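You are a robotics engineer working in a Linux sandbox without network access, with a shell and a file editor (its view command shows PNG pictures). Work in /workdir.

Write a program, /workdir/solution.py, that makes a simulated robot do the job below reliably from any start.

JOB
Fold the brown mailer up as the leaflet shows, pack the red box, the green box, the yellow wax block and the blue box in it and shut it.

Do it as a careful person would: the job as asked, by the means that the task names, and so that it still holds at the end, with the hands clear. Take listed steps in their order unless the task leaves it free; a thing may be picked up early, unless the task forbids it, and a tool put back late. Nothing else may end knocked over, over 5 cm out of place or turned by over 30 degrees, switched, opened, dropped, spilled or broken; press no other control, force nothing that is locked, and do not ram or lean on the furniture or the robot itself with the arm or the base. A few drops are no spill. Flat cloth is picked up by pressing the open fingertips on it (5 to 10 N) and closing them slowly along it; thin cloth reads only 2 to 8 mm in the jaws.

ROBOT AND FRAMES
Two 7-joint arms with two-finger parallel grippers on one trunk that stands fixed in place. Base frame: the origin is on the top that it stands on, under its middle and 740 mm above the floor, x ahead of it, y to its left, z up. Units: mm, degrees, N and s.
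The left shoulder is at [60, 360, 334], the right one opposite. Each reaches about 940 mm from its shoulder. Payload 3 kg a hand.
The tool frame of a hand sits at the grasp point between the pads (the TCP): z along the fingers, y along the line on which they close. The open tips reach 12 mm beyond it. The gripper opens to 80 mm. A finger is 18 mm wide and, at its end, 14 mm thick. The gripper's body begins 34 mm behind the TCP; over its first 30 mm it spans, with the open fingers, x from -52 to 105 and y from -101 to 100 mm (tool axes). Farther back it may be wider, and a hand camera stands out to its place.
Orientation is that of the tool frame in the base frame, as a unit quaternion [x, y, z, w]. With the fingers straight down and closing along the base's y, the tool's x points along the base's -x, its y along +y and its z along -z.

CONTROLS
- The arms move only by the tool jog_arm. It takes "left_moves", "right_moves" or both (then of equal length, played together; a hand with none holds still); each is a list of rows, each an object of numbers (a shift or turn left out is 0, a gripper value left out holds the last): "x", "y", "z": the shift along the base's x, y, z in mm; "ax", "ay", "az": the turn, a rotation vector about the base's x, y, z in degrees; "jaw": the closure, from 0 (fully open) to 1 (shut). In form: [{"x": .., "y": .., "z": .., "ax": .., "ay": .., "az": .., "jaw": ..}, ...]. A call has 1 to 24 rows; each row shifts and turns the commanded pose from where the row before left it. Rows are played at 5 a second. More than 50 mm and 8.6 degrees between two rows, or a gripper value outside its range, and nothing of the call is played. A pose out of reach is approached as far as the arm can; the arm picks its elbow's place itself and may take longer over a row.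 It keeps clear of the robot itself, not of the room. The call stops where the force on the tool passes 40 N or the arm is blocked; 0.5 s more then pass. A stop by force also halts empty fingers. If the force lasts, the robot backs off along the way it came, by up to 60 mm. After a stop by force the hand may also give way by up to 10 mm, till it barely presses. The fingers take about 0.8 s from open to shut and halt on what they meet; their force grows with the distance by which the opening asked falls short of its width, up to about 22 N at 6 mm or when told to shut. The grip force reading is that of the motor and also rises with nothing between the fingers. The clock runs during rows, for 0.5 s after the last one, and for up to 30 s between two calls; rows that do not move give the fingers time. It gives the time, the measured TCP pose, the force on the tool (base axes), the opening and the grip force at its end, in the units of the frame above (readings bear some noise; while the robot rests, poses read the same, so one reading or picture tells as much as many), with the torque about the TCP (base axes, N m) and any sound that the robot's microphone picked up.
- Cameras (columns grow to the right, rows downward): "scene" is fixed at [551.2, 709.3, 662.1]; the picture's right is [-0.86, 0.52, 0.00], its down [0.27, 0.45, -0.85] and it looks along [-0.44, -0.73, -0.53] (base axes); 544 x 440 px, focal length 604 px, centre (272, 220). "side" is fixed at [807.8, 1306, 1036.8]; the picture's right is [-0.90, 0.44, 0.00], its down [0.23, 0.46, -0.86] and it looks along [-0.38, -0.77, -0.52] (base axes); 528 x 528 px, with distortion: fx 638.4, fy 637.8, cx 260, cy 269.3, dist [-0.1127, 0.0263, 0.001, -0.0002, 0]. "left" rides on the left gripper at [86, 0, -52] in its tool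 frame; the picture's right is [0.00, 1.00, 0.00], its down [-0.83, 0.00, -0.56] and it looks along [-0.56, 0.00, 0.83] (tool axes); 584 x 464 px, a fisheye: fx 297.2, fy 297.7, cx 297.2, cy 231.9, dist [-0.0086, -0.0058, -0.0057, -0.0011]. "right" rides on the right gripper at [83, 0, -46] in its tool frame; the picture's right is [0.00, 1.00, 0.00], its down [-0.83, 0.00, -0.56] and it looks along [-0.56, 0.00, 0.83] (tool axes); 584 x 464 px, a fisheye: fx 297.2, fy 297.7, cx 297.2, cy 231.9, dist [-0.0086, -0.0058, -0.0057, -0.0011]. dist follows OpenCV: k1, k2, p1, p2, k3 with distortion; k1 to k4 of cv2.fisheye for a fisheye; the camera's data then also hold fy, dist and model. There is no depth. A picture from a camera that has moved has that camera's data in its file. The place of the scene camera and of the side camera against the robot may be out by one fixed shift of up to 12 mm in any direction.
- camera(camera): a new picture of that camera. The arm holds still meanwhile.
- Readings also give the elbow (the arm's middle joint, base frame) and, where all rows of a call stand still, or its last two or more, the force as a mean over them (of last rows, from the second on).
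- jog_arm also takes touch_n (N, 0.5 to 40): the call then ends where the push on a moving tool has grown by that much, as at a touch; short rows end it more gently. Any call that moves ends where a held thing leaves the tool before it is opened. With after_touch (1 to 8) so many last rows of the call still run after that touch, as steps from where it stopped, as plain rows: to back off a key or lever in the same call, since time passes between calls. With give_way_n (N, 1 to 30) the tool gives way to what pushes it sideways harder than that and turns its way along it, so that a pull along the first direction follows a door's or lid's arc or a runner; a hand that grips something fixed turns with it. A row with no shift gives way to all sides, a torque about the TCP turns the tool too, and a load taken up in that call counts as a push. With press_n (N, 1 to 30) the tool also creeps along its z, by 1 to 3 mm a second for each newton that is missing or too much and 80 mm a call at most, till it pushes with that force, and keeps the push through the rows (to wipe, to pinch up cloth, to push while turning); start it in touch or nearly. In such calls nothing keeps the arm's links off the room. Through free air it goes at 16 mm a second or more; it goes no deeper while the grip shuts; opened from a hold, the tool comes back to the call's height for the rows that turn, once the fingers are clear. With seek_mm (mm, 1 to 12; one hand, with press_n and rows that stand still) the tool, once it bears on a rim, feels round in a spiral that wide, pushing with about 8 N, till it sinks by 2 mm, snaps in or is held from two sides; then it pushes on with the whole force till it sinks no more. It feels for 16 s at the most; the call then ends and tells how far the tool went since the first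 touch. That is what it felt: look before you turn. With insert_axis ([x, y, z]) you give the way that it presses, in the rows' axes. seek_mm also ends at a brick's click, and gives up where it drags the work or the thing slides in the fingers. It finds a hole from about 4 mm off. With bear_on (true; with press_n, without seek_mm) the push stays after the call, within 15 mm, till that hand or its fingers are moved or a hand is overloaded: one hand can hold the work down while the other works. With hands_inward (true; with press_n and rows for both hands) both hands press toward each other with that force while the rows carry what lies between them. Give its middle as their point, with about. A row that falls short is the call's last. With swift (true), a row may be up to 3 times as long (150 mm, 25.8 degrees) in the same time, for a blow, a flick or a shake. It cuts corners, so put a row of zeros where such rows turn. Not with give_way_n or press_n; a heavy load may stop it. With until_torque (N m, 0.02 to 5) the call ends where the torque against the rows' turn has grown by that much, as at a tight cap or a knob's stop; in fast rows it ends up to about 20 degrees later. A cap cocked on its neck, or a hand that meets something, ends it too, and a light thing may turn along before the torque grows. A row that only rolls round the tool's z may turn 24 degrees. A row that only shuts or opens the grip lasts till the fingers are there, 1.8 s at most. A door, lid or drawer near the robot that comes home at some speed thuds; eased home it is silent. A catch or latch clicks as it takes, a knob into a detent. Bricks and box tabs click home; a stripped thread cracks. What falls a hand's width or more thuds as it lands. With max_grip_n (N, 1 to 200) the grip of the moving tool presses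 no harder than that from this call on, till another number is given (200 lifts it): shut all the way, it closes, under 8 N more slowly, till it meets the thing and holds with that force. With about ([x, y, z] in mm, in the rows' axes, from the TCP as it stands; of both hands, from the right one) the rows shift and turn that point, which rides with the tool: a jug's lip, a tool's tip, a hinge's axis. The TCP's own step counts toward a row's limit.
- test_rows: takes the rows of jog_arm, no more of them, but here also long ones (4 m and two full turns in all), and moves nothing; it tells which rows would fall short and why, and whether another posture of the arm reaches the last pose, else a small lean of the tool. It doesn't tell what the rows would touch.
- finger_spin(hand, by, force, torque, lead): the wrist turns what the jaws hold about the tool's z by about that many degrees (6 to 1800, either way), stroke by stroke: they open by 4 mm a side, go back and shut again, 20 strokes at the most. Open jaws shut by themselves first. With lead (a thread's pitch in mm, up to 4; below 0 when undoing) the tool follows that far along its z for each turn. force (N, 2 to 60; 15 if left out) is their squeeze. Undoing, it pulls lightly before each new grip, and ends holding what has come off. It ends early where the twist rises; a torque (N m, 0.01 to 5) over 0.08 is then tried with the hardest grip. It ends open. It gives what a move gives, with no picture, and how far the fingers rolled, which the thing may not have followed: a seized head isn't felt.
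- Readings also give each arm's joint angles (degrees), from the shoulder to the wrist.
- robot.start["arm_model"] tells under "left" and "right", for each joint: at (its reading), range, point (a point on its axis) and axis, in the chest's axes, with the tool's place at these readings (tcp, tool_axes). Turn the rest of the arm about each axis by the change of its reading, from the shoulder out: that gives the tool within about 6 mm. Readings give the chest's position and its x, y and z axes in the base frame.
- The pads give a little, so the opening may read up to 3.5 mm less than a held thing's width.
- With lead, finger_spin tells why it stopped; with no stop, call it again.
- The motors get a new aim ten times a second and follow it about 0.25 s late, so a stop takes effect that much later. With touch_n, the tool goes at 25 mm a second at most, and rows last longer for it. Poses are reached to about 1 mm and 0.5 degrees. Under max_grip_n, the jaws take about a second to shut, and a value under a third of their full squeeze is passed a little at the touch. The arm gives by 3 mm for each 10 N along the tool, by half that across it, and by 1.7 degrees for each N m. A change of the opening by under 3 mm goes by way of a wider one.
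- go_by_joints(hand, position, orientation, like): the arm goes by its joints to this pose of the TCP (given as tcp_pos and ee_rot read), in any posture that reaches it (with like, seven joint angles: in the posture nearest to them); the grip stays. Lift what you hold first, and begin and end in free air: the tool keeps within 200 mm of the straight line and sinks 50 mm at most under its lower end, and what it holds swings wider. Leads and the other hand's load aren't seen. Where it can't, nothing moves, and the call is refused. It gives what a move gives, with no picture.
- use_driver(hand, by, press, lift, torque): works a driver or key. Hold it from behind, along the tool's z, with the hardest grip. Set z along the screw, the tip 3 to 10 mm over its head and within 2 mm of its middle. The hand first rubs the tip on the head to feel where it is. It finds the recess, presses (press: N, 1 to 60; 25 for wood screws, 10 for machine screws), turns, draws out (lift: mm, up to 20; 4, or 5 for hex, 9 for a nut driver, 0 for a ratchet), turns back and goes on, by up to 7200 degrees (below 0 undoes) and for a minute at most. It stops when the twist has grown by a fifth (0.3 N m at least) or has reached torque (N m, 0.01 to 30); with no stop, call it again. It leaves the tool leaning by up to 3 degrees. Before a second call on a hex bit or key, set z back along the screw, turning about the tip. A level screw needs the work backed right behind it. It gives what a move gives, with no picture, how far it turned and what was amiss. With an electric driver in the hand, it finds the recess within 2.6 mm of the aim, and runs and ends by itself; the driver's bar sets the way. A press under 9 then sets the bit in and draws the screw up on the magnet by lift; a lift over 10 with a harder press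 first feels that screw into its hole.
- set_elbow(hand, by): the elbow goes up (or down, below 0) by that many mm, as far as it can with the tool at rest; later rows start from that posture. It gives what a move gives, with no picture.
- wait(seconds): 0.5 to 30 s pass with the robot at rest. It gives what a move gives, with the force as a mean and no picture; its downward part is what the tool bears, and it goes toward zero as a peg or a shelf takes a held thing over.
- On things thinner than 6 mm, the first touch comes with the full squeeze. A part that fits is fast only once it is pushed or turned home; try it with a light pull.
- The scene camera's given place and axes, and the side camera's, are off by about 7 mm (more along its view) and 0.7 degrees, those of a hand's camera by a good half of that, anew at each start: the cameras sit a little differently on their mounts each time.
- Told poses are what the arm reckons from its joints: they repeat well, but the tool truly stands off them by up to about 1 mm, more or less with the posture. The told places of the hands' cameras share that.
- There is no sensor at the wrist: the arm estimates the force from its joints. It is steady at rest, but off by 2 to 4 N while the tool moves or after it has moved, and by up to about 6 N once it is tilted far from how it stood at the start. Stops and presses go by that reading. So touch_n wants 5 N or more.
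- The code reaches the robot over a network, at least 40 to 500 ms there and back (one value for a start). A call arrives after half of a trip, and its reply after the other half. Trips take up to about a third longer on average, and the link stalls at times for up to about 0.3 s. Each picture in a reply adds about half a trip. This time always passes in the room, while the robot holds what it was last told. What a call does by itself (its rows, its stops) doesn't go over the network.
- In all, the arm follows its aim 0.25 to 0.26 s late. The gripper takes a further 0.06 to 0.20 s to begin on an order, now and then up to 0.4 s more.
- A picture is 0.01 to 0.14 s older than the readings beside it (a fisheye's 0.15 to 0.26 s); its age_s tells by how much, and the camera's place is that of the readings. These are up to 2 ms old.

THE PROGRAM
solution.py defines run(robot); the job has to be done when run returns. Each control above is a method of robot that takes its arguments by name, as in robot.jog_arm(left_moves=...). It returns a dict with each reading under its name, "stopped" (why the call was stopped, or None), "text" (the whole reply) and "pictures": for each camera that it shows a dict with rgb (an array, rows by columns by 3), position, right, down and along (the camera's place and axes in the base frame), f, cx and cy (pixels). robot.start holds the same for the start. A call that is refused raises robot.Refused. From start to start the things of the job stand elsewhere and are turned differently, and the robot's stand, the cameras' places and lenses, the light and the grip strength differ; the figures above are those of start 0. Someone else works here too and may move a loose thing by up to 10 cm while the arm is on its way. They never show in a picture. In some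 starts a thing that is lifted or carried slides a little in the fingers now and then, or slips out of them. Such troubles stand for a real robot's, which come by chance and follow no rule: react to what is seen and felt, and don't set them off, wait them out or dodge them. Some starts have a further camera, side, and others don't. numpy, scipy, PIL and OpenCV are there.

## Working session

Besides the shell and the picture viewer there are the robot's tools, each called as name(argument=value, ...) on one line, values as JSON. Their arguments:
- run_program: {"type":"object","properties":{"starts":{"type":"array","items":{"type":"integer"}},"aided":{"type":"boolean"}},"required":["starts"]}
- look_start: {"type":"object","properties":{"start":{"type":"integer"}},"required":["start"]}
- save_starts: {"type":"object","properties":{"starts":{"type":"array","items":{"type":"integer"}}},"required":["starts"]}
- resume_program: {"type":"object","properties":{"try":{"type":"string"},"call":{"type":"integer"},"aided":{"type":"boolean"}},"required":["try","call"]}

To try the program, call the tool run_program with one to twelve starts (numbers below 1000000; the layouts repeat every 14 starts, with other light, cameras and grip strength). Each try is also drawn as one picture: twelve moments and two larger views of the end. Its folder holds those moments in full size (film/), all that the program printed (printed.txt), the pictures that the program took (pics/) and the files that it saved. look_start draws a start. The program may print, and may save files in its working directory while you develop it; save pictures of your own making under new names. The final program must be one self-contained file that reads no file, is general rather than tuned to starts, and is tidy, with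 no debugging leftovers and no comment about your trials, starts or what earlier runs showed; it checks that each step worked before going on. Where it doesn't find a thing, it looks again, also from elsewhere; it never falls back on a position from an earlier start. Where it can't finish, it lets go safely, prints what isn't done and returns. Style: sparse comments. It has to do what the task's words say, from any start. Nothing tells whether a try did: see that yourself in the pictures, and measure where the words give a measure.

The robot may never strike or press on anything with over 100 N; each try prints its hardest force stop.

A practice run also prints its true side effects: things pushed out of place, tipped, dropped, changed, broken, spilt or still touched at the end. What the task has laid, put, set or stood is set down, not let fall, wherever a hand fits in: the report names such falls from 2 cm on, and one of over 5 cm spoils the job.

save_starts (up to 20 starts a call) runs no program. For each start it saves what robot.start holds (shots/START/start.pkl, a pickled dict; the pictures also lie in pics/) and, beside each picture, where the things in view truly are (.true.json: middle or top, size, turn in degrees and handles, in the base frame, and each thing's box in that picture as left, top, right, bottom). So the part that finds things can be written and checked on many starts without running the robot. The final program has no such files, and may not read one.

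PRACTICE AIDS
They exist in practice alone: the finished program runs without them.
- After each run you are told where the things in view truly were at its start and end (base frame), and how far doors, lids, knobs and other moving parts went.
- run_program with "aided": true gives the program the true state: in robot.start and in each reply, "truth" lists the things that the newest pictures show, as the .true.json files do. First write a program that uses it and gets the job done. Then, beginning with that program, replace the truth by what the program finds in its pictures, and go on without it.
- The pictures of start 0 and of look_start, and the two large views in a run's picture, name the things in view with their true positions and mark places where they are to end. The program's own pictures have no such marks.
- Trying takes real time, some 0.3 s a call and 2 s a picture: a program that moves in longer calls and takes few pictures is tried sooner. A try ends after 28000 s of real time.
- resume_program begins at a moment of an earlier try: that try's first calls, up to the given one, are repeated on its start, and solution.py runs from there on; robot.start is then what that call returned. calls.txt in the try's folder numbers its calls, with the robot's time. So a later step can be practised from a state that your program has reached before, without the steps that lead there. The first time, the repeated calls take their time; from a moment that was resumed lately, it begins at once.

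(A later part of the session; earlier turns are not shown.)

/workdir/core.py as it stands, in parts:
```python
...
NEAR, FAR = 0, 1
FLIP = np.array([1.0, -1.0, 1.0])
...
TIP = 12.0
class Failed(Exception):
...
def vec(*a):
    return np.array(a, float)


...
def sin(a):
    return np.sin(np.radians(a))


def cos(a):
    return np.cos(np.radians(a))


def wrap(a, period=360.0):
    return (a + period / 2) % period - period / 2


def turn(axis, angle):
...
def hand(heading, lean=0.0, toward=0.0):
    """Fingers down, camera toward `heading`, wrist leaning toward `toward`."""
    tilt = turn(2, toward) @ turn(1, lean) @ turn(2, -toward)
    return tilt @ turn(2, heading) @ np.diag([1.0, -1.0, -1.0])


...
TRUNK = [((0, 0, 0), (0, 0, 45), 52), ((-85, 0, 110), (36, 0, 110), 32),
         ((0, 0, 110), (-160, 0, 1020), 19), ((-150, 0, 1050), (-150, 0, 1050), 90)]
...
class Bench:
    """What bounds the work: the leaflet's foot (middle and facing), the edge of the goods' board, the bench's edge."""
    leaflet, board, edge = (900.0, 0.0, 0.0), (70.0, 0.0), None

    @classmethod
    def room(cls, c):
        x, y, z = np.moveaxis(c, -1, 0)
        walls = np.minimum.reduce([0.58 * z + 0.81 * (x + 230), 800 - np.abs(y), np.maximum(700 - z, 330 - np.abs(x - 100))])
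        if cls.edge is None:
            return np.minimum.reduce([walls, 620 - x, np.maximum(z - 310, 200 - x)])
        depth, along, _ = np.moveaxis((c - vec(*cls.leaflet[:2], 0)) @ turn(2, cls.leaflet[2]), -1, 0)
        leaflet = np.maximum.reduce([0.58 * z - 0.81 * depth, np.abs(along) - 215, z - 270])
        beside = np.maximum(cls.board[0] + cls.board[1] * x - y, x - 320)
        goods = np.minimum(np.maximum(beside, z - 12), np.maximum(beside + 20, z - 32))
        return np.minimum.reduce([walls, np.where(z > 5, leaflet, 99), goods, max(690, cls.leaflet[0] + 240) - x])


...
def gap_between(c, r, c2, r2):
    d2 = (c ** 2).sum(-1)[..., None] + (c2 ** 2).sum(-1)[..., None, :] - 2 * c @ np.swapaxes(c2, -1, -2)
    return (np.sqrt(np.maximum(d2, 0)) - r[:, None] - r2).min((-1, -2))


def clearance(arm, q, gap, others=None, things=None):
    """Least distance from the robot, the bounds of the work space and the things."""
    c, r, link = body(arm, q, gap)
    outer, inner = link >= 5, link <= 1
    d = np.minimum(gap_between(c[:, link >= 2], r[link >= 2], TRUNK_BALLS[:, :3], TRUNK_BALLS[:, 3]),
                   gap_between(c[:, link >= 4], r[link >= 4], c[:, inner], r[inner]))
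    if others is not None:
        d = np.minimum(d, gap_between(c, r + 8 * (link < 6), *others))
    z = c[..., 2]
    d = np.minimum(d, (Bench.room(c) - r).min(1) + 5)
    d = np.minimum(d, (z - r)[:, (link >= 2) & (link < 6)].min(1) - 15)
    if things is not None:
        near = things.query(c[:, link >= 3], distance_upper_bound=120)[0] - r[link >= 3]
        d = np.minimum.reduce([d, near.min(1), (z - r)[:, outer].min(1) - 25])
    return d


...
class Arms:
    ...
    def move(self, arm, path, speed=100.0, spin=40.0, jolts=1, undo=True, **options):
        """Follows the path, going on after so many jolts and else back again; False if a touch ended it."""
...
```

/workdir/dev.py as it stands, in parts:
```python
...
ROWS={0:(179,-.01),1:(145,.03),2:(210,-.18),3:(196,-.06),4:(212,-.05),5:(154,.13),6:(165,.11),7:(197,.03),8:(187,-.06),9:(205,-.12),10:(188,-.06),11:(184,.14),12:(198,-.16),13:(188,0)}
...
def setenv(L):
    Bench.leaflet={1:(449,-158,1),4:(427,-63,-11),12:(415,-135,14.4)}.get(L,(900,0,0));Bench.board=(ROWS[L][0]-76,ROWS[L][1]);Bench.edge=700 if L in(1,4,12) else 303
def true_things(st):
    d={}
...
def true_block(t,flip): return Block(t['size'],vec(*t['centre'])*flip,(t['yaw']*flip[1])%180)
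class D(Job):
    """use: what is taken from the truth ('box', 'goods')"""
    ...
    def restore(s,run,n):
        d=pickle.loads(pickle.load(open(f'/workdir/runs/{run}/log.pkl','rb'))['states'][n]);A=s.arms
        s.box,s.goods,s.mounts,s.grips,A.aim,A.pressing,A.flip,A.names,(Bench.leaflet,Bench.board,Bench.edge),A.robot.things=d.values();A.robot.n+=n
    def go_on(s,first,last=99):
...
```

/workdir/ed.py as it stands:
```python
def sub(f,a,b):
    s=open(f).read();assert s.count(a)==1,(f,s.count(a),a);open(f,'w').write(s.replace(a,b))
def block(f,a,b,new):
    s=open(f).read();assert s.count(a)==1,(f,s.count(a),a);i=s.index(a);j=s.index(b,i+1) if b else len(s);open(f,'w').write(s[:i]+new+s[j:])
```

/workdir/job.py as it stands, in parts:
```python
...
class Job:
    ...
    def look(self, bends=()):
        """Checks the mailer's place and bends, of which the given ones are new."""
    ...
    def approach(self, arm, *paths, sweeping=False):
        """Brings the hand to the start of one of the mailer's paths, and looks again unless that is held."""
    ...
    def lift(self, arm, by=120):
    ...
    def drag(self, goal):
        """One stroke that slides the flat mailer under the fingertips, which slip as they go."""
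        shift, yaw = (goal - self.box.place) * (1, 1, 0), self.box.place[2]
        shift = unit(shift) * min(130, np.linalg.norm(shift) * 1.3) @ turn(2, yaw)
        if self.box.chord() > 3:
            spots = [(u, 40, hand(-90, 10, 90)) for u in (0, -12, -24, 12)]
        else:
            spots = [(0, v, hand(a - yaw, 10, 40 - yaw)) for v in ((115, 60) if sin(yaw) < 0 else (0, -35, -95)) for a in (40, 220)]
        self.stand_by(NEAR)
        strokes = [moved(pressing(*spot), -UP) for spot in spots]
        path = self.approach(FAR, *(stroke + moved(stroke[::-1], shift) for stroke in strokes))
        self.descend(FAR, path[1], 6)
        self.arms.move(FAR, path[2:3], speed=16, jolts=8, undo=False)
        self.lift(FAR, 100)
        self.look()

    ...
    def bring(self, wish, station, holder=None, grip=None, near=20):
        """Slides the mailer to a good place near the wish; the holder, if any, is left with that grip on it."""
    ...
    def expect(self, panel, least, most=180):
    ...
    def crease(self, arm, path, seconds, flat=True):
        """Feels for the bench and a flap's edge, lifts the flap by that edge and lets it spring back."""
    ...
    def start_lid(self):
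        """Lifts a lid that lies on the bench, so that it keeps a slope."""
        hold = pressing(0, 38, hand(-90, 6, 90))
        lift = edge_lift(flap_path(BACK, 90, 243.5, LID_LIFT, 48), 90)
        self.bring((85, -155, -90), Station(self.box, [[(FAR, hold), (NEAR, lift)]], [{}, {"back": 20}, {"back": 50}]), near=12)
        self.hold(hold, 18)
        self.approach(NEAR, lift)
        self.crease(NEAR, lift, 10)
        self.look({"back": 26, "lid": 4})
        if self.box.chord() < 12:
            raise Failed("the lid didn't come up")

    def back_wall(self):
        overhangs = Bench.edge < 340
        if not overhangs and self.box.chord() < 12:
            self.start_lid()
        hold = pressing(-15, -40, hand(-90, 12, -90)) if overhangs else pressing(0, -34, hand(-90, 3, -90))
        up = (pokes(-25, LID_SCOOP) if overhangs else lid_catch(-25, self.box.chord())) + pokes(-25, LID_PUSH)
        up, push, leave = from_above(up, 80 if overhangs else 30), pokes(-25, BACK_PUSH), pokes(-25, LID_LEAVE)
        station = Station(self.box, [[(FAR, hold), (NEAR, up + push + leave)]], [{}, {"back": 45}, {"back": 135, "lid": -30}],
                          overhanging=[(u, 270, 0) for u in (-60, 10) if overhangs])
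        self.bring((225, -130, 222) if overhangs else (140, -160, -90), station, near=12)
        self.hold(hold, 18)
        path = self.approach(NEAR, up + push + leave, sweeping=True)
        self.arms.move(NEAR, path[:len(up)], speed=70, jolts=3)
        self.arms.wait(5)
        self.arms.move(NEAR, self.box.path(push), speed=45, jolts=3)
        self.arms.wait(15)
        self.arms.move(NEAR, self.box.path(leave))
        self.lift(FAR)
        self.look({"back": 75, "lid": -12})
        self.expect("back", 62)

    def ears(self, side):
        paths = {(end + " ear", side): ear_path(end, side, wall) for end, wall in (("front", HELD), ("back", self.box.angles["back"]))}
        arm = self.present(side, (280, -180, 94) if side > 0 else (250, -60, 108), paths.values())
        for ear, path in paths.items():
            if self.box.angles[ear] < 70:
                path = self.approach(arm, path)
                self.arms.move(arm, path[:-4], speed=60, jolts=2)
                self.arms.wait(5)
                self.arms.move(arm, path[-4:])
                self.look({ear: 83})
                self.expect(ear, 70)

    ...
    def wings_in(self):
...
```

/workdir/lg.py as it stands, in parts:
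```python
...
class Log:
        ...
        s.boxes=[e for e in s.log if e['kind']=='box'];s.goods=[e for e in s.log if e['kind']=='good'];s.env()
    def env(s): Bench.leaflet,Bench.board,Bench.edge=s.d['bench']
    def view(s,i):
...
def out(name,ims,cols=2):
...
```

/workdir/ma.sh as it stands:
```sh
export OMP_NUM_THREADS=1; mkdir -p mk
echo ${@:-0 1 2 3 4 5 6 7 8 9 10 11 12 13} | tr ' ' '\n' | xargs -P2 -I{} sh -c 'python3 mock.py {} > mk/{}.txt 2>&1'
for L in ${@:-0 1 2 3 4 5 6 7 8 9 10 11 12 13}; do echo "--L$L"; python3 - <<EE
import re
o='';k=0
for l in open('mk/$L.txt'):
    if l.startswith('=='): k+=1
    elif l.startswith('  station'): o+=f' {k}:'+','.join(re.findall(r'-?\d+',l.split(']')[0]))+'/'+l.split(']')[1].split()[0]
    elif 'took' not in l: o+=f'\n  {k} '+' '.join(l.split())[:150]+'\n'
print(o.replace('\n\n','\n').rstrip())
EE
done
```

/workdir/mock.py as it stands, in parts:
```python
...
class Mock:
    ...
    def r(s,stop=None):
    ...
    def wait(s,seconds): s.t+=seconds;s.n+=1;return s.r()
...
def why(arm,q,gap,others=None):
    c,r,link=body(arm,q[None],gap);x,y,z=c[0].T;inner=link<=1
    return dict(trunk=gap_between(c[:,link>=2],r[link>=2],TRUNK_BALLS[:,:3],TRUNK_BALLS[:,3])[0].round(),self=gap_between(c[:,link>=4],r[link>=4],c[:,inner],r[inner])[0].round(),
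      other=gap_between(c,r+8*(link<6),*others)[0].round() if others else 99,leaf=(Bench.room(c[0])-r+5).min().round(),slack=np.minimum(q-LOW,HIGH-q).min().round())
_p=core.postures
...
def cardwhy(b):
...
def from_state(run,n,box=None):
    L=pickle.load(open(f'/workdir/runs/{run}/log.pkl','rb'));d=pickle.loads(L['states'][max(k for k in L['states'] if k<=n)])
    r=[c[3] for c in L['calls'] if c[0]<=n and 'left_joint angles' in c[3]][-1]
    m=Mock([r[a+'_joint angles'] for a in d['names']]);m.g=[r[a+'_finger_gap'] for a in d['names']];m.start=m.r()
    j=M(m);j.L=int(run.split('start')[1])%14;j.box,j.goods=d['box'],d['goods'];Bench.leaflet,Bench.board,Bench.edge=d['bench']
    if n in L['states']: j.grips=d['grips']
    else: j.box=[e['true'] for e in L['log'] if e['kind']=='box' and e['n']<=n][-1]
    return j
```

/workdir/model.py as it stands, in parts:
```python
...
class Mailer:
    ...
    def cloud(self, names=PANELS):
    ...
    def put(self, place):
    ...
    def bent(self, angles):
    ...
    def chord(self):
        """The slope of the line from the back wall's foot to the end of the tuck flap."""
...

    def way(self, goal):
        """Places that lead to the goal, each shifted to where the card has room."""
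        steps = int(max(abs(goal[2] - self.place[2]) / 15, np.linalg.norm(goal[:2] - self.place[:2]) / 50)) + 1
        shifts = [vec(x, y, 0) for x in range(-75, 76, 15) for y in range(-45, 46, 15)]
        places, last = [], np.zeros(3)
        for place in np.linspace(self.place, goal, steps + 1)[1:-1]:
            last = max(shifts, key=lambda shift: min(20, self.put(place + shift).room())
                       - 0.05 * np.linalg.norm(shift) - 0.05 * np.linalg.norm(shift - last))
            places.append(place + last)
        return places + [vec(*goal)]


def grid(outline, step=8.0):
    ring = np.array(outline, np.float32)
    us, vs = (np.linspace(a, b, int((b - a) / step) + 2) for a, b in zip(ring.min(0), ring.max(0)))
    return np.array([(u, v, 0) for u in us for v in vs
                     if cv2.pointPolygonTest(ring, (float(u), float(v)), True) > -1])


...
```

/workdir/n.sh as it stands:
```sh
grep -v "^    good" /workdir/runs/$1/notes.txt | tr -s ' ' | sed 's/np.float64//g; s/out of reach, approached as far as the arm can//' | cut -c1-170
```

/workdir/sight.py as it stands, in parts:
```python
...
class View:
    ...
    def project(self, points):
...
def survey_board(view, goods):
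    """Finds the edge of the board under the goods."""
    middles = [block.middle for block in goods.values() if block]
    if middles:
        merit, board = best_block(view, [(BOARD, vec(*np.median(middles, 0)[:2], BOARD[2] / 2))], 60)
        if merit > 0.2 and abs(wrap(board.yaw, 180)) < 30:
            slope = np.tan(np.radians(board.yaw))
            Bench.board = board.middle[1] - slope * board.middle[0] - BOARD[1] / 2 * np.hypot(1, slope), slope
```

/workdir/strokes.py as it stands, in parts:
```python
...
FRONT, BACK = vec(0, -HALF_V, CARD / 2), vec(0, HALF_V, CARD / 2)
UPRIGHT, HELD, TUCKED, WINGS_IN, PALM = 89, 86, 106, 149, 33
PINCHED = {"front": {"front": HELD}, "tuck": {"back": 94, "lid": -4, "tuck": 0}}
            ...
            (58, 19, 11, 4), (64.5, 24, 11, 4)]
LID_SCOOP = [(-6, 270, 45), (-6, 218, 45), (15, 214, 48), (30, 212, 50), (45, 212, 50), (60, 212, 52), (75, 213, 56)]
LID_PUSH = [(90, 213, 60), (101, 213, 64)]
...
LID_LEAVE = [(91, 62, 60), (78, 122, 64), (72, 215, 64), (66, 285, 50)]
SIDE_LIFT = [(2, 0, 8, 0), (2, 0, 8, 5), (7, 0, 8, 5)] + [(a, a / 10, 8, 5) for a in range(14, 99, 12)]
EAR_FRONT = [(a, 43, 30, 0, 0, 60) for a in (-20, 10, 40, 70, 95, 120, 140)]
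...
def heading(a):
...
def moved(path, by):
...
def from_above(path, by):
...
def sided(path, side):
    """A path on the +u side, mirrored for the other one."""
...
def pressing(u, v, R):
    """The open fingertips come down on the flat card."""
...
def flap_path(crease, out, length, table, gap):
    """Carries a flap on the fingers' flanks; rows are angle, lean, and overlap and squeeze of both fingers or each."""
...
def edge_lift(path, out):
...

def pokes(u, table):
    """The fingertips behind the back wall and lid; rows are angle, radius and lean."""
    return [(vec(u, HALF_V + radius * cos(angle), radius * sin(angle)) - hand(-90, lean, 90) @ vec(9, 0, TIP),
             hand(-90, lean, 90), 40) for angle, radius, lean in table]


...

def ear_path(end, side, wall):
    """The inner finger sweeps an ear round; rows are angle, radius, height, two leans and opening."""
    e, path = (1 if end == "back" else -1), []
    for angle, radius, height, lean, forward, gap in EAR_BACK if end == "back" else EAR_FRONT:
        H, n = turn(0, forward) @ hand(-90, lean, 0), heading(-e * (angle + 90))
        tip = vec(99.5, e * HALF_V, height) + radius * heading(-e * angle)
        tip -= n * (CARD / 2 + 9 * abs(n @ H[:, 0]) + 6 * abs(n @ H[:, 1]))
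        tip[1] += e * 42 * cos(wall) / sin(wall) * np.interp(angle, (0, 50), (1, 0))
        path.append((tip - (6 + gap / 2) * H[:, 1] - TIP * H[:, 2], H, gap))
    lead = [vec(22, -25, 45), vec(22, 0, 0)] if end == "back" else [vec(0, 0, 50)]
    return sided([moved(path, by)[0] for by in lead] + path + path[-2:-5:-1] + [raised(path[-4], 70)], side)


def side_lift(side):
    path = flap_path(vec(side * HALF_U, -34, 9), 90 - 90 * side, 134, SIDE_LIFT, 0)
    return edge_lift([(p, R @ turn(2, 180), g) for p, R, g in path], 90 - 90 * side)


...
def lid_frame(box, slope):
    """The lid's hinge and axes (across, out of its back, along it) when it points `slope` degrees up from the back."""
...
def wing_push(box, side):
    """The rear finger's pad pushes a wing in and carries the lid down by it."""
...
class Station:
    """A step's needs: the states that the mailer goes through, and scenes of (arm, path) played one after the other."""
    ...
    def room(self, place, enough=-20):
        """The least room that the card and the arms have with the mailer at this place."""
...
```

```bash
cd /workdir; ./n.sh 069_start6 | head -50
```

```text
== bending the wings 443
#452 t909 approach/bend_wings [235. -30. -80.] front=86 back=86 lid=-2 tuck=-14 fe+=90 be+=90 outer+=90 rim+=76 inner+=103 wing+=3 fe-=90 be-=90 outer-=90 rim-=80 inner-=
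#458 t916 approach/bend_wings [235. -30. -80.] 
#462 t932 held [235. -30. -81.] wing+=99
 N [ 84.2 28.6 159.3] err [-0.6 -1.1 -0.1] F [-0.1 -0.6 -0.5] q [ -8 -42 73 165 56 43 13] gap 2.6
 F [-140.9 71.5 155.6] err [-0. -0.2 0.5] F [1.6 1.7 2.1] q [ 8 -24 46 168 50 34 -63] gap 2.6
#466 t945 held [234. -32. -80.] wing+=52 wing-=100
 N [123.3 39.9 158.7] err [ 0.6 -0.5 0.1] F [ 0.1 -0.8 -0.2] q [ -2 -30 55 169 52 37 -43] gap 2.6
 F [-83.1 28.9 159.8] err [-0.5 -0.3 0.4] F [0.3 0.5 1.9] q [ -8 -42 79 159 54 46 43] gap 2.6
#472 t952 check_wings/bend_wings [233. -31. -80.] wing-=52
== bending the tuck flap 472
#480 t966 approach/bend_tuck [233. -31. -80.] 
#484 t980 held [234. -31. -80.] lid=-7 tuck=58
 N [ -0.2 62.5 215.9] err [0.3 0.2 4.2] F [-0.9 -1.4 12.7] q [ 49 -16 12 160 -85 32 36] gap 2.6
#489 t985 bend_tuck [233. -32. -80.] lid=-4 tuck=30
#496 t994 approach/bend_tuck [233. -32. -80.] 
#499 t1009 held [233. -32. -80.] tuck=105
 N [ 0.1 -13.2 129.1] err [ 0.4 -0. 0.2] F [-2.6 0. 3.6] q [ 35 -7 27 165 -57 16 17] gap 0.0
#504 t1014 bend_tuck [234. -32. -80.] tuck=61
== leading the wings in 504
#511 t1025 approach/wings_in [234. -32. -80.] 
#517 t1032 approach/wings_in [234. -32. -80.] 
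 ! 519 jog_arm ['stopped in row 7 (left hand): force at 50 N']
WITHDRAW the arms stopped in row 7 (left hand): the force on the tool passed its limit at 50 N (the readings are from after the stop); the commanded pose is now the measu
#531 t1059 find_mailer [169. -49. -81.] lid=4 rim+=91 inner+=88 wing+=50 rim-=92 inner-=88
WITHDRAW the left arm finds no free way
#549 t1092 find_mailer [169. -49. -81.] 
WITHDRAW the left arm finds no free way
#567 t1126 find_mailer [169. -49. -81.] 
```

```bash
cd /workdir; python3 - <<'E'
from ed import *
block('strokes.py','def wing_push','def closing_path','''def wing_push(box, side):
    """The rear finger's pad pushes a wing in and carries the lid down by it."""
    now, path = box.angles["wing", side], []
    rows = [(box.slope(), bend, 0) for bend in np.linspace(now, 98, 3)]
    for slope, bend, down in rows + [(slope, 98, 4) for slope in np.linspace(box.slope(), WINGS_IN, 6)]:
        (hinge, L), H = lid_frame(box, slope), turn(0, -22) @ hand(np.interp(slope, (90, WINGS_IN), (-20, -12)), 25, 0)
        corner = hinge + L @ (vec(92, 0, 88) + 36 * heading(-bend) + CARD / 2 * heading(90 - bend))
        path.append((corner - down * UP - H @ vec(-9, -14, TIP), H, 28))
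    lead = [moved(path, by)[0] for by in (vec(35, 25, 60), 10 * heading(90 - now))]
    return sided(lead + path + [moved(path, by)[-1] for by in (vec(20, 10, 28), vec(24, 50, 120))], side)


''')
E
cat >> hr.py <<'E'
def boxd(P,lo,hi):
    d=np.maximum(vec(*lo)-P,P-vec(*hi));return (np.linalg.norm(np.maximum(d,0),axis=1)+np.minimum(d.max(1),0)).min()
def parts(pose,cloud):
    p,R,g=pose;P=(cloud-p)@R;o={}
    for s in(1,-1):
        Q=P*(1,s,1);o['f'+'+-'[s<0]]=min(boxd(Q,(-9,g/2,z0),(9,g/2+w,z1)) for z0,z1,w in((-8,12,14),(-13,-8,16),(-18,-13,20),(-24,-18,24),(-35,-24,26)))
    o['body']=min(boxd(P,(-21,-100,-100),(21,100,-35)),boxd(P,(-26,-100,-100),(26,100,-55)),boxd(P,(-31,-100,-100),(31,100,-70)));o['block']=boxd(P,(-52,-19,-85),(-25,19,-46));o['cam']=np.linalg.norm(P-(90,0,-58),axis=1).min()-20
    return {k:round(v-1.5) for k,v in o.items()}
E
cat > t.py <<'E'
import sys;sys.argv+=['-v']
from mock import *
from hr import *
j=from_state('069_start6',504);b=j.box.put((0,0,0));P=wing_push(b,1)
S=[(82,52)]*3+[(82,75),(82,98)]+[(s,98) for s in np.linspace(82,149,6)]
for pose,(s,w) in zip(P,S):
    c=b.bent({'lid':s-b.angles['back'],('wing',1):w})
    print(round(s),w,pose[0],'lid/tuck',parts(pose,c.cloud(['lid','tuck'])),'wing',list(parts(pose,c.cloud([('wing',1)])).values())[:2],'rim',list(parts(pose,c.cloud([('rim',1),'front'])).values())[:3])
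j.wings_in()
E
python3 t.py
```

```text
82 52 [158.9  67.2 230. ] lid/tuck {'f+': 57, 'f-': 64, 'body': 91, 'block': 97, 'cam': 159} wing [63, 61] rim [167, 154, 198]
82 52 [131.8  48.4 170. ] lid/tuck {'f+': 41, 'f-': 35, 'body': 34, 'block': 29, 'cam': 128} wing [7, 11] rim [102, 86, 130]
82 52 [123.9  42.2 170. ] lid/tuck {'f+': 37, 'f-': 30, 'body': 28, 'block': 23, 'cam': 122} wing [14, 2] rim [100, 83, 124]
82 75 [111.3  35.2 171. ] lid/tuck {'f+': 30, 'f-': 25, 'body': 18, 'block': 16, 'cam': 112} wing [10, 3] rim [98, 81, 117]
82 98 [ 96.9  33.7 171.2] lid/tuck {'f+': 21, 'f-': 17, 'body': 6, 'block': 10, 'cam': 99} wing [8, 1] rim [98, 78, 111]
82 98 [ 96.9  33.7 167.2] lid/tuck {'f+': 21, 'f-': 17, 'body': 7, 'block': 7, 'cam': 99} wing [6, 1] rim [94, 74, 108]
95 98 [ 97.1  12.9 159.2] lid/tuck {'f+': 14, 'f-': 15, 'body': 2, 'block': 8, 'cam': 96} wing [7, 1] rim [85, 66, 94]
109 98 [ 97.5  -5.4 146.5] lid/tuck {'f+': 9, 'f-': 14, 'body': 3, 'block': 6, 'cam': 94} wing [9, 1] rim [73, 54, 77]
122 98 [ 98.  -20.3 129.9] lid/tuck {'f+': 4, 'f-': 14, 'body': 3, 'block': 7, 'cam': 93} wing [9, 0] rim [56, 38, 58]
136 98 [ 98.4 -31.  110.2] lid/tuck {'f+': 1, 'f-': 13, 'body': -1, 'block': 10, 'cam': 93} wing [10, 0] rim [36, 19, 38]
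149 98 [ 98.9 -36.9  88.5] lid/tuck {'f+': 2, 'f-': 12, 'body': 4, 'block': 16, 'cam': 92} wing [7, 1] rim [14, -1, 19]
  station [235. -42. -80.] 14.0 0s
  MOCK plan N [ 268. -151.  209.] room 18 [ -9 -23  29 156  41  71 -82] [ -2 -30  32 164  50  69 -88] 17 {'slack': (3, 13)}
  MOCK route 2 () 0.2 [20.3 62. ]
  MOCK plan F [226.  91. 209.] room 9 [  8 -37  25 168  57  62 -62] [ 17 -38  33 171  68  56 -66] 17 {'slack': (1, 15)}
  MOCK tight 11 F 35 1 [197.2  87.6 147.7] [ 21. -26.  40. 173.  83.  44. -75.] {'slack': 1}
  MOCK tight 11 F 35 1 [203.6  89.5 163. ] [ 20. -30.  38. 173.  79.  47. -72.] {'slack': 1}
  MOCK tight 11 F 35 1 [210.1  91.3 178.4] [ 20. -33.  36. 173.  75.  50. -69.] {'slack': 1}
```

```bash
cd /workdir && python3 - <<'E'
from ed import *
sub('strokes.py','turn(0, -22) @ hand(np.interp(slope, (90, WINGS_IN), (-20, -12)), 25, 0)','turn(0, -26) @ hand(np.interp(slope, (90, WINGS_IN), (-19, -8)), 25, 0)')
sub('strokes.py','89, 86, 106, 149, 33','89, 86, 106, 146, 33')
E
sed -i 's/82,149,6/82,146,6/' t.py; python3 t.py | tail -12; cat > solution.py <<'E'
import sys;sys.path.insert(0,'/workdir')
from dev import *
def run(robot):
    j=D(robot);j.restore('069_start6',504);j.go_on(15)
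E
```

```text
82 52 [124.2  43.2 170.6] lid/tuck {'f+': 36, 'f-': 30, 'body': 28, 'block': 24, 'cam': 121} wing [14, 2] rim [102, 83, 122]
82 75 [111.5  36.2 171.6] lid/tuck {'f+': 28, 'f-': 25, 'body': 18, 'block': 17, 'cam': 111} wing [10, 3] rim [100, 81, 114]
82 98 [ 97.1  34.7 171.9] lid/tuck {'f+': 19, 'f-': 16, 'body': 4, 'block': 11, 'cam': 98} wing [8, 1] rim [99, 78, 108]
82 98 [ 97.1  34.7 167.9] lid/tuck {'f+': 19, 'f-': 16, 'body': 5, 'block': 7, 'cam': 98} wing [6, 1] rim [95, 74, 104]
95 98 [ 97.4  14.9 160.3] lid/tuck {'f+': 13, 'f-': 14, 'body': 1, 'block': 8, 'cam': 95} wing [8, 1] rim [88, 66, 90]
108 98 [ 98.   -2.8 148.3] lid/tuck {'f+': 9, 'f-': 13, 'body': 4, 'block': 6, 'cam': 94} wing [8, 1] rim [75, 55, 74]
120 98 [ 98.6 -17.4 132.6] lid/tuck {'f+': 5, 'f-': 13, 'body': 3, 'block': 7, 'cam': 95} wing [9, 0] rim [59, 39, 56]
133 98 [ 99.3 -28.3 114.1] lid/tuck {'f+': 3, 'f-': 13, 'body': 0, 'block': 10, 'cam': 94} wing [10, 0] rim [41, 22, 37]
146 98 [ 99.9 -34.8  93.6] lid/tuck {'f+': 5, 'f-': 12, 'body': 4, 'block': 16, 'cam': 93} wing [7, 1] rim [20, 2, 17]
  MOCK plan N [ 270. -151.  214.] room 19 [ 19 -18   1 154  31  69 -74] [ 24 -24   4 163  37  64 -82] 17 {'slack': (4, 13)}
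  MOCK route 2 () 0.2 [20.3 62.7]
  MOCK plan F [227.  93. 214.] room 14 [  5 -35  26 167  56  66 -63] [ 14 -37  32 170  67  61 -70] 17 {'slack': (2, 14)}
```

```bash
cd /workdir && cat > t.py <<'E'
from lg import *
ims=[]
for run in('066_start12','066_start4'):
  L=Log(run);x,y,a=Bench.leaflet
  for i in L.boxes[1]['views']:
    v=L.view(i);im=v.rgb.copy()
    for d,col in((134,(255,0,0)),(190,(0,0,255))):
        P=[vec(x,y,0)+turn(2,a)@vec(d*f,s*210,265*f) for s in(1,-1) for f in np.linspace(0,1,14)]
        for p in v.project(np.array(P)): cv2.circle(im,tuple(int(c) for c in p),2,col,-1)
    ims.append(im)
out('a',ims)
E
python3 t.py
```

```text
(no output)
```

View /workdir/v/a.png

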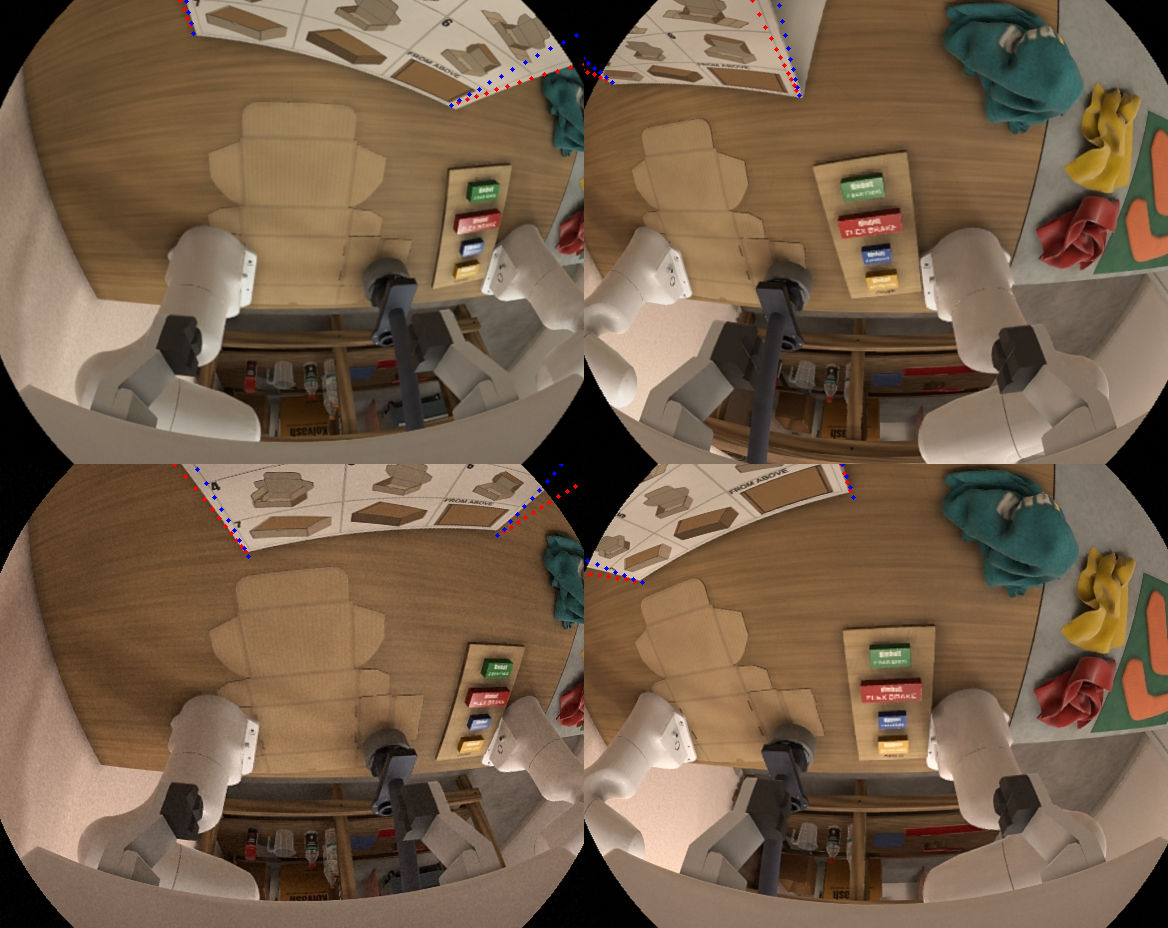

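```bash
cd /workdir; cat > t.py <<'E'
from ed import *
sub('core.py','[0.58 * z - 0.81 * depth, np.abs','[0.58 * z - 0.81 * depth - np.clip(z / 4 - 30, 0, 14), np.abs')
sub('core.py','gap_between(c, r + 8 * (link < 6), *others)','gap_between(c, r + 14 * (link < 6), *others)')
sub('core.py','gap_between(c[:, link >= 2], r[link >= 2], TRUNK','gap_between(c[:, link >= 2], r[link >= 2] + 6, TRUNK')
sub('mock.py','r[link>=2],TRUNK','r[link>=2]+6,TRUNK');sub('mock.py','r+8*(link<6)','r+14*(link<6)')
sub('core.py','np.where(z > 5, leaflet, 99)','leaflet + 10 * (z < 5)')
block('strokes.py','LID_SCOOP = ','SIDE_LIFT','''LID_CATCH = [(32, 7, 16, 4), (45, 20, 16, 5), (60, 38, 22, 4), (75, 54, 30, 2)]
LID_SCOOP = [(-6, 270, 45), (-6, 218, 45), (15, 214, 48), (30, 212, 50), (45, 212, 50), (60, 212, 52), (75, 213, 56)]
LID_PUSH = [(90, 213, 60), (101, 213, 64)]
BACK_PUSH = [(90, 212, 64), (78, 212, 64), (73, 139, 64), (65, 91, 64), (57, 62, 63), (57, 55, 62), (75, 55, 60),
             (95, 55, 60), (115, 55, 60), (135.5, 55, 60)]
LID_LEAVE = [(91, 62, 60), (78, 122, 64), (72, 215, 64), (66, 285, 50)]
STEEP_PUSH = [(84, 222, 44), (82, 139, 44), (77, 91, 44), (71, 62, 43), (71, 55, 42), (95, 55, 41), (115, 55, 40),
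              (135.5, 55, 38)]
STEEP_LEAVE = [(100, 60, 41), (86, 122, 44), (76, 215, 44), (70, 285, 40)]
''')
block('strokes.py','def pokes','def ear_path','''def rolled(path, angle=180):
    return [(p, R @ turn(2, angle), g) for p, R, g in path]


def pokes(table):
    """The fingertips behind the back wall and lid; rows are angle, radius and lean."""
    return [(vec(-25, HALF_V + radius * cos(angle), radius * sin(angle)) - hand(-90, lean, 90) @ vec(9, 0, TIP),
             hand(-90, lean, 90), 40) for angle, radius, lean in table]


def lid_catch(chord):
    """Takes up a lid that already slopes."""
    lean = max(0, chord / 2 - 12)
    rows = [(chord - 1, lean, 16, -8), (chord - 1, lean, 16, 3)] + [row for row in LID_CATCH if row[0] > chord + 5]
    return from_above(flap_path(BACK - (25, 0, 0), 90, 243.5, rows, 40), 35)


def back_paths(box, overhangs):
    """Raising the lid, sliding down it to push the back wall over, and leaving.

    Before the leaflet, the hand turns its camera away from the lid so that it can stand steeper.
    """
    if overhangs:
        return from_above(pokes(LID_SCOOP + LID_PUSH), 80), pokes(BACK_PUSH), pokes(LID_LEAVE)
    p, R, _ = pokes(STEEP_PUSH)[0]
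    turning = [(p, R @ turn(2, a), 0) for a in (0, -90, -180)]
    return lid_catch(box.chord()) + pokes(LID_PUSH), turning + rolled(pokes(STEEP_PUSH)), rolled(pokes(STEEP_LEAVE))


''')
sub('strokes.py','edge_lift([(p, R @ turn(2, 180), g) for p, R, g in path], 90 - 90 * side)','edge_lift(rolled(path), 90 - 90 * side)')
block('job.py','    def back_wall(self):','    def ears(','''    def raise_lid(self):
        """Bends a sloping lid further, so that the mailer can go nearer to the leaflet."""
        hold = pressing(0, -30, hand(-90, 3, -90))
        up, leave = lid_catch(self.box.chord()) + pokes([(90, 213, 60), (97, 213, 64)]), pokes([(72, 215, 52), (66, 275, 40)])
        self.bring((140, -150, -90), Station(self.box, [[(FAR, hold), (NEAR, up + leave)]], [{}, {"back": 45}, {"back": 80}]), near=12)
        self.hold(hold, 18)
        self.arms.move(NEAR, self.approach(NEAR, up + leave, sweeping=True)[:len(up)], speed=60, jolts=3)
        self.arms.wait(10)
        self.arms.move(NEAR, self.box.path(leave))
        self.lift(FAR)
        self.look({"back": 40, "lid": 10})
        if self.box.chord() < 36:
            raise Failed("the lid didn't stay up")

    def back_wall(self):
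        overhangs = Bench.edge < 340
        for least, stage in () if overhangs else ((12, self.start_lid), (36, self.raise_lid)):
            if self.box.chord() < least:
                stage()
        hold, (up, push, leave) = pressing(-15, -40, hand(-90, 12, -90)), back_paths(self.box, overhangs)
        station = Station(self.box, [[(FAR, hold), (NEAR, up + push + leave)]], [{}, {"back": 45}, {"back": 135, "lid": -30}],
                          overhanging=[(u, 270, 0) for u in (-60, 10) if overhangs])
        self.bring((225, -130, 222) if overhangs else (200, -160, -90), station, near=12)
        self.hold(hold, 18)
        self.arms.move(NEAR, self.approach(NEAR, up + push + leave, sweeping=True)[:len(up)], speed=70, jolts=3)
        self.arms.wait(5)
        self.arms.move(NEAR, self.box.path(push), speed=45, jolts=3)
        self.arms.wait(15)
        self.arms.move(NEAR, self.box.path(leave))
        self.lift(FAR)
        self.look({"back": 75, "lid": -4, "tuck": -8})
        self.expect("back", 62)

''')
sub('job.py','''        self.crease(NEAR, lift, 10)
        self.look({"back": 26, "lid": 4})''','''        self.crease(NEAR, lift, 10)
        self.lift(FAR)
        self.look({"back": 14, "lid": 9})''')
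E
python3 t.py; time ./ma.sh 1 4 12 0
```

```text
--L1
 2:111,-166,-99/3.7
  2 plan F 0 [ 150.8 -173.2 14.4] 5
  2 plan N 0 [ 287.7 -194.9 214.3] 4
 2:166,-165,-99/4.5
  2 plan F 0 [ 135.8 -160.3 14. ] 4
 2:200,-175,-99/14.0
  2 MOCK route 1 () 3.7 [26.5 26.5]
 3:222,-165,96/7.7
  3 way [([222.0, -165.0, 96.0], 3)]
  3 MOCK route 1 () 4.4 [35.9 35.7]
 4:280,-203,94/7.1
  4 MOCK tight 136 N 43 0 [ 295. -227.7 109.9] [ -20. -25. 61. 174. 64. 36. -115.] {'slack': 0}
  4 plan N 0 [ 351.6 -268.2 149.9] 2
  4 MOCK tight 138 N 42 0 [ 295.9 -227.6 49.9] [ -28. 9. 61. 173. 43. 3. -106.] {'slack': 2}
  4 plan F 0 [295.4 -41.7 112. ] 6
 6:280,-45,90/7.1 7:260,-105,112/14.0 9:280,-101,82/14.0 10:235,-46,-80/14.0
  18 The mailer is folded, packed and shut.
  18 903.4 408
--L4
 2:78,-126,-96/3.7
  2 plan N 0 [ 253.3 -144.9 214.3] 4
  2 MOCK tight 37 N 1 21 [ 401.7 -159.7 10.9] [ 31. 22. -1. 153. -4. 5. 37.] {'leaf': 1}
  2 MOCK tight 38 N 1 21 [ 401.7 -159.7 11.3] [ 31. 22. -1. 153. -4. 5. 37.] {'leaf': 1}
  2 MOCK tight 39 N 1 20 [ 395.1 -159.1 11.3] [ 32. 22. -1. 154. -4. 5. 37.] {'leaf': 1}
 2:133,-150,-96/4.1
  2 plan F 0 [ 97.6 -144.5 14. ] 7
  2 plan N 0 [ 319. -142.6 254.6] 3
 2:196,-157,-96/14.0
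  2 plan F 0 [ 256.3 -164. 103.9] -4
 3:208,-150,102/7.7 4:265,-173,88/14.0
  4 MOCK tight 149 N 45 1 [ 288. -204.6 49.9] [ -23. 9. 59. 173. 38. 3. -104.] {'slack': 2}
 6:265,-8,90/8.1 7:271,-146,106/14.0 8:290,-123,106/13.7 9:280,-101,82/14.0 10:235,-42,-80/14.0
  13 plan N 6 [ 9.5 201.8 58.2] 5
  18 The mailer is folded, packed and shut.
  18 947.9 427
--L12
 2:81,-155,-88/3.7
  2 plan N 0 [ 253.6 -152.6 214.3] 4
 2:136,-150,-88/4.7
  2 plan F 0 [ 105.4 -151.1 14. ] 4
  2 plan N 0 [ 324.4 -118.5 254.6] 5
 2:200,-163,-88/14.0
  2 plan F 0 [ 259.4 -165.5 103.9] 1
 3:215,-165,102/7.7
  3 way [([257.0, -179.0, 73.0], 1)]
  3 way [([114.0, -142.0, 73.0], 0)]
  3 Stopped: the left arm finds no free way. Not done: raising the front wall, folding a pair of ears in, raising a side wall, rolling a side wall in, tur
  3 269.3 111
--L0
 2:241,-165,87/12.5 3:225,-130,222/14.0 4:295,-206,76/14.0 6:295,-45,126/13.2 7:260,-105,112/14.0 9:280,-101,82/14.0 10:235,-42,-80/14.0
  12 plan N 0 [ 29. 179. 62.] 5
  18 The mailer is folded, packed and shut.
  18 762.7 345
real	3m32.433s
user	5m14.648s
sys	0m2.354s
```

```bash
cd /workdir && cat > t.py <<'E'
from mock import *
for L in (12,4,1):
  setenv(L);b=Mailer(0,0,0,PINCHED['tuck']);print(L)
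  for yaw in range(-90,106,15):
    G=[(x,y) for x in range(90,300,10) for y in range(-230,-110,10)];r=np.array([b.put((x,y,yaw)).room() for x,y in G]);G=np.array(G)
    ok=G[r>min(10,r.max()-3)];k=r.argmax()
    print('  ',yaw,round(r.max()),G[k],'x',sorted(set((ok[:,0]//10).tolist())),'y',ok[:,1].min(),ok[:,1].max(),cardwhy(b.put((*G[k],yaw))))
E
python3 t.py | tr -d ','
```

```text
12
   -90 80 [ 180 -230] x [10 11 12 13 14 15 16 17 18 19 20 21 22 23 24 25 26 27 28 29] y -230 -150 {}
   -75 88 [ 160 -230] x [9 10 11 12 13 14 15 16 17 18 19 20 21 22 23 24 25 26 27 28 29] y -230 -150 {}
   -60 105 [ 180 -230] x [9 10 11 12 13 14 15 16 17 18 19 20 21 22 23 24 25 26 27 28 29] y -230 -130 {}
   -45 76 [ 180 -230] x [9 10 11 12 13 14 15 16 17 18 19 20 21 22 23 24 25 26 27 28] y -230 -120 {}
   -30 56 [ 170 -230] x [9 10 11 12 13 14 15 16 17 18 19 20 21 22] y -230 -120 {}
   -15 74 [ 110 -230] x [9 10 11 12 13 14 15 16 17 18 19 20] y -230 -160 {}
   0 78 [ 100 -230] x [9 10 11 12 13 14 15 16 17 18 19] y -230 -130 {}
   15 77 [ 110 -220] x [9 10 11 12 13 14 15 16 17 18 19] y -230 -120 {}
   30 77 [ 100 -200] x [9 10 11 12 13 14 15 16 17 18 19] y -230 -120 {}
   45 64 [  90 -180] x [9 10 11 12 13 14 15 16 17 18 19] y -230 -130 {}
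   60 33 [  90 -170] x [9 10 11 12 13] y -210 -150 {}
   75 3 [ 270 -230] x [10 25 26 27] y -230 -140 {'bench': 2 'feet': 8}
   90 31 [ 260 -230] x [23 24 25 26 27 28] y -230 -170 {}
   105 55 [ 250 -220] x [19 20 21 22 23 24 25 26 27 28 29] y -230 -160 {}
4
   -90 95 [ 200 -210] x [9 10 11 12 13 14 15 16 17 18 19 20 21 22 23 24 25 26 27 28 29] y -230 -120 {}
   -75 96 [ 160 -210] x [9 10 11 12 13 14 15 16 17 18 19 20 21 22 23 24 25 26 27 28 29] y -230 -120 {}
   -60 80 [ 150 -230] x [9 10 11 12 13 14 15 16 17 18 19 20 21 22 23 24 25 26 27] y -230 -120 {}
   -45 56 [ 160 -230] x [9 10 11 12 13 14 15 16 17 18 19 20 21 22 23] y -230 -120 {}
   -30 41 [  90 -230] x [9 10 11 12 13 14 15 16 17 18 19] y -230 -180 {}
   -15 62 [  90 -220] x [9 10 11 12 13 14 15 16] y -230 -160 {}
   0 64 [  90 -190] x [9 10 11 12 13 14 15 16 17] y -230 -130 {}
   15 65 [  90 -210] x [9 10 11 12 13 14 15 16 17] y -230 -120 {}
   30 81 [ 100 -180] x [9 10 11 12 13 14 15 16 17 18 19 20] y -230 -120 {}
   45 69 [ 120 -150] x [9 10 11 12 13 14 15 16 17 18 19 20 21 22 23] y -230 -120 {}
   60 37 [ 110 -140] x [9 10 11 12 13 14 15 16 17 18 19 20 21 22 23 24 25] y -210 -120 {}
   75 22 [ 260 -140] x [23 24 25 26 27] y -180 -130 {}
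   90 28 [ 240 -150] x [21 22 23 24 25 26] y -230 -130 {}
   105 33 [ 210 -150] x [18 19 20 21 22 23 24] y -230 -130 {}
1
   -90 72 [ 290 -230] x [11 12 13 14 15 16 17 18 19 20 21 22 23 24 25 26 27 28 29] y -230 -170 {}
   -75 67 [ 270 -230] x [9 10 11 12 13 14 15 16 17 18 19 20 21 22 23 24 25 26 27 28 29] y -230 -180 {}
   -60 73 [ 210 -230] x [9 10 11 12 13 14 15 16 17 18 19 20 21 22 23 24 25 26 27 28 29] y -230 -170 {}
   -45 68 [ 170 -230] x [9 10 11 12 13 14 15 16 17 18 19 20 21 22 23 24 25] y -230 -150 {}
   -30 53 [ 160 -230] x [9 10 11 12 13 14 15 16 17 18 19 20 21 22] y -230 -120 {}
   -15 74 [ 110 -230] x [9 10 11 12 13 14 15 16 17 18 19 20 21] y -230 -130 {}
   0 88 [ 120 -230] x [9 10 11 12 13 14 15 16 17 18 19 20 21] y -230 -120 {}
   15 83 [ 120 -210] x [9 10 11 12 13 14 15 16 17 18 19 20 21] y -230 -120 {}
   30 90 [ 110 -180] x [9 10 11 12 13 14 15 16 17 18 19 20 21 22] y -230 -120 {}
   45 62 [  90 -190] x [9 10 11 12 13 14 15 16 17 18 19 20 21 22 23 24] y -230 -120 {}
   60 24 [  90 -180] x [9 10 11 12 26 27] y -210 -150 {}
   75 22 [ 280 -190] x [27 28 29] y -230 -180 {}
   90 47 [ 270 -220] x [24 25 26 27 28 29] y -230 -170 {}
   105 53 [ 250 -230] x [20 21 22 23 24 25 26 27 28 29] y -230 -180 {}
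```

```bash
cd /workdir && cat > t.py <<'E'
from ed import *
block('model.py','    def way(self, goal):','\n\ndef grid','''    def way(self, goal):
        """Places that lead to the goal, smoothly shifted to where the card has room."""
        steps = int(max(abs(goal[2] - self.place[2]) / 10, np.linalg.norm(goal[:2] - self.place[:2]) / 35)) + 1
        line, shifts = np.linspace(self.place, goal, steps + 1), np.mgrid[-72:73:12, -48:49:12, 0:1].reshape(3, -1).T
        jumps = ((shifts[:, None] - shifts) ** 2).sum(-1) / 40
        still = len(shifts) // 2
        totals = [1e9 * (np.arange(len(shifts)) != still)]
        for place in line[1:-1]:
            wanting = np.clip([18 - self.put(place + shift).room() for shift in shifts], 0, None)
            totals.append((totals[-1] + jumps).min(1) + wanting ** 2 + jumps[still] / 20)
        chosen = [still]
        for total in totals[:0:-1]:
            chosen.append((total + jumps[chosen[-1]]).argmin())
        return list(line[1:] + shifts[chosen[::-1]])
''')
sub('core.py','(70.0, 0.0), None','(70.0, 0.0, 320.0), None')
sub('core.py','x - 320)','x - cls.board[2])')
sub('core.py',"the edge of the goods' board, the bench's edge","the side and end of the goods' board, the bench's edge")
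block('sight.py','            slope = np.tan(np.radians(board.yaw))',None,'''            yaw = wrap(board.yaw, 180)
            (x, y, _), slope = board.middle + turn(2, yaw) @ (board.size * FLIP / 2), np.tan(np.radians(yaw))
            Bench.board = y - slope * x, slope, x + 8
''')
sub('dev.py',"Bench.board=(ROWS[L][0]-76,ROWS[L][1]);","B=true_block(true_things(L)['order board'],FLIP if L in(1,4,12) else np.ones(3));Bench.board=(ROWS[L][0]-76,ROWS[L][1],B.middle[0]+158+75*ROWS[L][1]);")
sub('dev.py',"4:(427,-63,-11)","4:(418,-56,-11)")
sub('job.py','for stroke in strokes))','for stroke in strokes), sweeping=True)')
sub('dev.py',"A.robot.n+=n","A.robot.n+=n;Bench.board=(*Bench.board,320)[:3]")
sub('lg.py',"=s.d['bench']","=s.d['bench'];Bench.board=(*Bench.board,320)[:3]")
sub('mock.py',"=d['bench']","=d['bench'];Bench.board=(*Bench.board,320)[:3]")
E
python3 t.py; time ./ma.sh 1 4 12 0 | grep -v "^  2"
```

```text
--L1

  1 Traceback (most recent call last):
  1 File "/workdir/mock.py", line 104, in <module>
  1 j=M(Mock());j.L=int(sys.argv[1]);j.work();print(j.arms.reading['t'],j.arms.robot.n)
  1 ~~~~~~^^
  1 File "/workdir/job.py", line 539, in work
  1 self.achieve("surveying the bench", self.survey, [])
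  1 ~~~~~~~~~~~~^^^^^^^^^^^^^^^^^^^^^^^^^^^^^^^^^^^^^^^^
  1 File "/workdir/mock.py", line 48, in achieve
  1 t=time.time();print('==',name,s.arms.reading['t'],s.arms.robot.n);action()
  1 ~~~~~~^^
  1 File "/workdir/mock.py", line 43, in survey
  1 s.box=Mailer(*PLACES[s.L]);setenv(s.L);s.note_goods([]);s.stand_by(NEAR)
  1 ~~~~~~^^^^^
  1 File "/workdir/dev.py", line 41, in setenv
  1 Bench.leaflet={1:(449,-158,1),4:(418,-56,-11),12:(415,-135,14.4)}.get(L,(900,0,0));B=true_block(true_things(L)['order board'],FLIP if L in(1,4,12) els
  1 ~~~~~~~~~~~~~~^^^^^^^^^^^^^^^
  1 KeyError: 'order board'
--L4

  1 Traceback (most recent call last):
  1 File "/workdir/mock.py", line 104, in <module>
  1 j=M(Mock());j.L=int(sys.argv[1]);j.work();print(j.arms.reading['t'],j.arms.robot.n)
  1 ~~~~~~^^
  1 File "/workdir/job.py", line 539, in work
  1 self.achieve("surveying the bench", self.survey, [])
  1 ~~~~~~~~~~~~^^^^^^^^^^^^^^^^^^^^^^^^^^^^^^^^^^^^^^^^
  1 File "/workdir/mock.py", line 48, in achieve
  1 t=time.time();print('==',name,s.arms.reading['t'],s.arms.robot.n);action()
  1 ~~~~~~^^
  1 File "/workdir/mock.py", line 43, in survey
  1 s.box=Mailer(*PLACES[s.L]);setenv(s.L);s.note_goods([]);s.stand_by(NEAR)
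  1 ~~~~~~^^^^^
  1 File "/workdir/dev.py", line 41, in setenv
  1 Bench.leaflet={1:(449,-158,1),4:(418,-56,-11),12:(415,-135,14.4)}.get(L,(900,0,0));B=true_block(true_things(L)['order board'],FLIP if L in(1,4,12) els
  1 ~~~~~~~~~~~~~~^^^^^^^^^^^^^^^
  1 KeyError: 'order board'
--L12
 2:81,-155,-88/3.7
 2:136,-150,-88/4.7
 2:200,-163,-88/14.0 3:215,-165,102/7.7
  3 way [([248.0, -165.0, 74.0], 2)]
 4:265,-180,100/8.4
  4 plan N 0 [ 343. -237.3 149.9] 6
  4 MOCK tight 140 N 44 1 [ 295. -219.6 49.9] [ -27. 8. 60. 173. 36. 4. -106.] {'slack': 2}
 5:280,-191,94/14.0 6:250,-45,96/4.5
  6 plan N 0 [ 293.1 -201.2 112. ] 6
  6 plan N 0 [ 246.4 -209.5 107.1] 4
 7:260,-105,112/14.0 9:280,-101,82/14.0 10:235,-42,-80/14.0
  18 The mailer is folded, packed and shut.
  18 930.7 422
--L0

  1 Traceback (most recent call last):
  1 File "/workdir/mock.py", line 104, in <module>
  1 j=M(Mock());j.L=int(sys.argv[1]);j.work();print(j.arms.reading['t'],j.arms.robot.n)
  1 ~~~~~~^^
  1 File "/workdir/job.py", line 539, in work
  1 self.achieve("surveying the bench", self.survey, [])
  1 ~~~~~~~~~~~~^^^^^^^^^^^^^^^^^^^^^^^^^^^^^^^^^^^^^^^^
  1 File "/workdir/mock.py", line 48, in achieve
  1 t=time.time();print('==',name,s.arms.reading['t'],s.arms.robot.n);action()
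  1 ~~~~~~^^
  1 File "/workdir/mock.py", line 43, in survey
  1 s.box=Mailer(*PLACES[s.L]);setenv(s.L);s.note_goods([]);s.stand_by(NEAR)
  1 ~~~~~~^^^^^
  1 File "/workdir/dev.py", line 41, in setenv
  1 Bench.leaflet={1:(449,-158,1),4:(418,-56,-11),12:(415,-135,14.4)}.get(L,(900,0,0));B=true_block(true_things(L)['order board'],FLIP if L in(1,4,12) els
  1 ~~~~~~~~~~~~~~^^^^^^^^^^^^^^^
  1 KeyError: 'order board'
real	1m39.679s
user	1m37.466s
sys	0m1.200s
```

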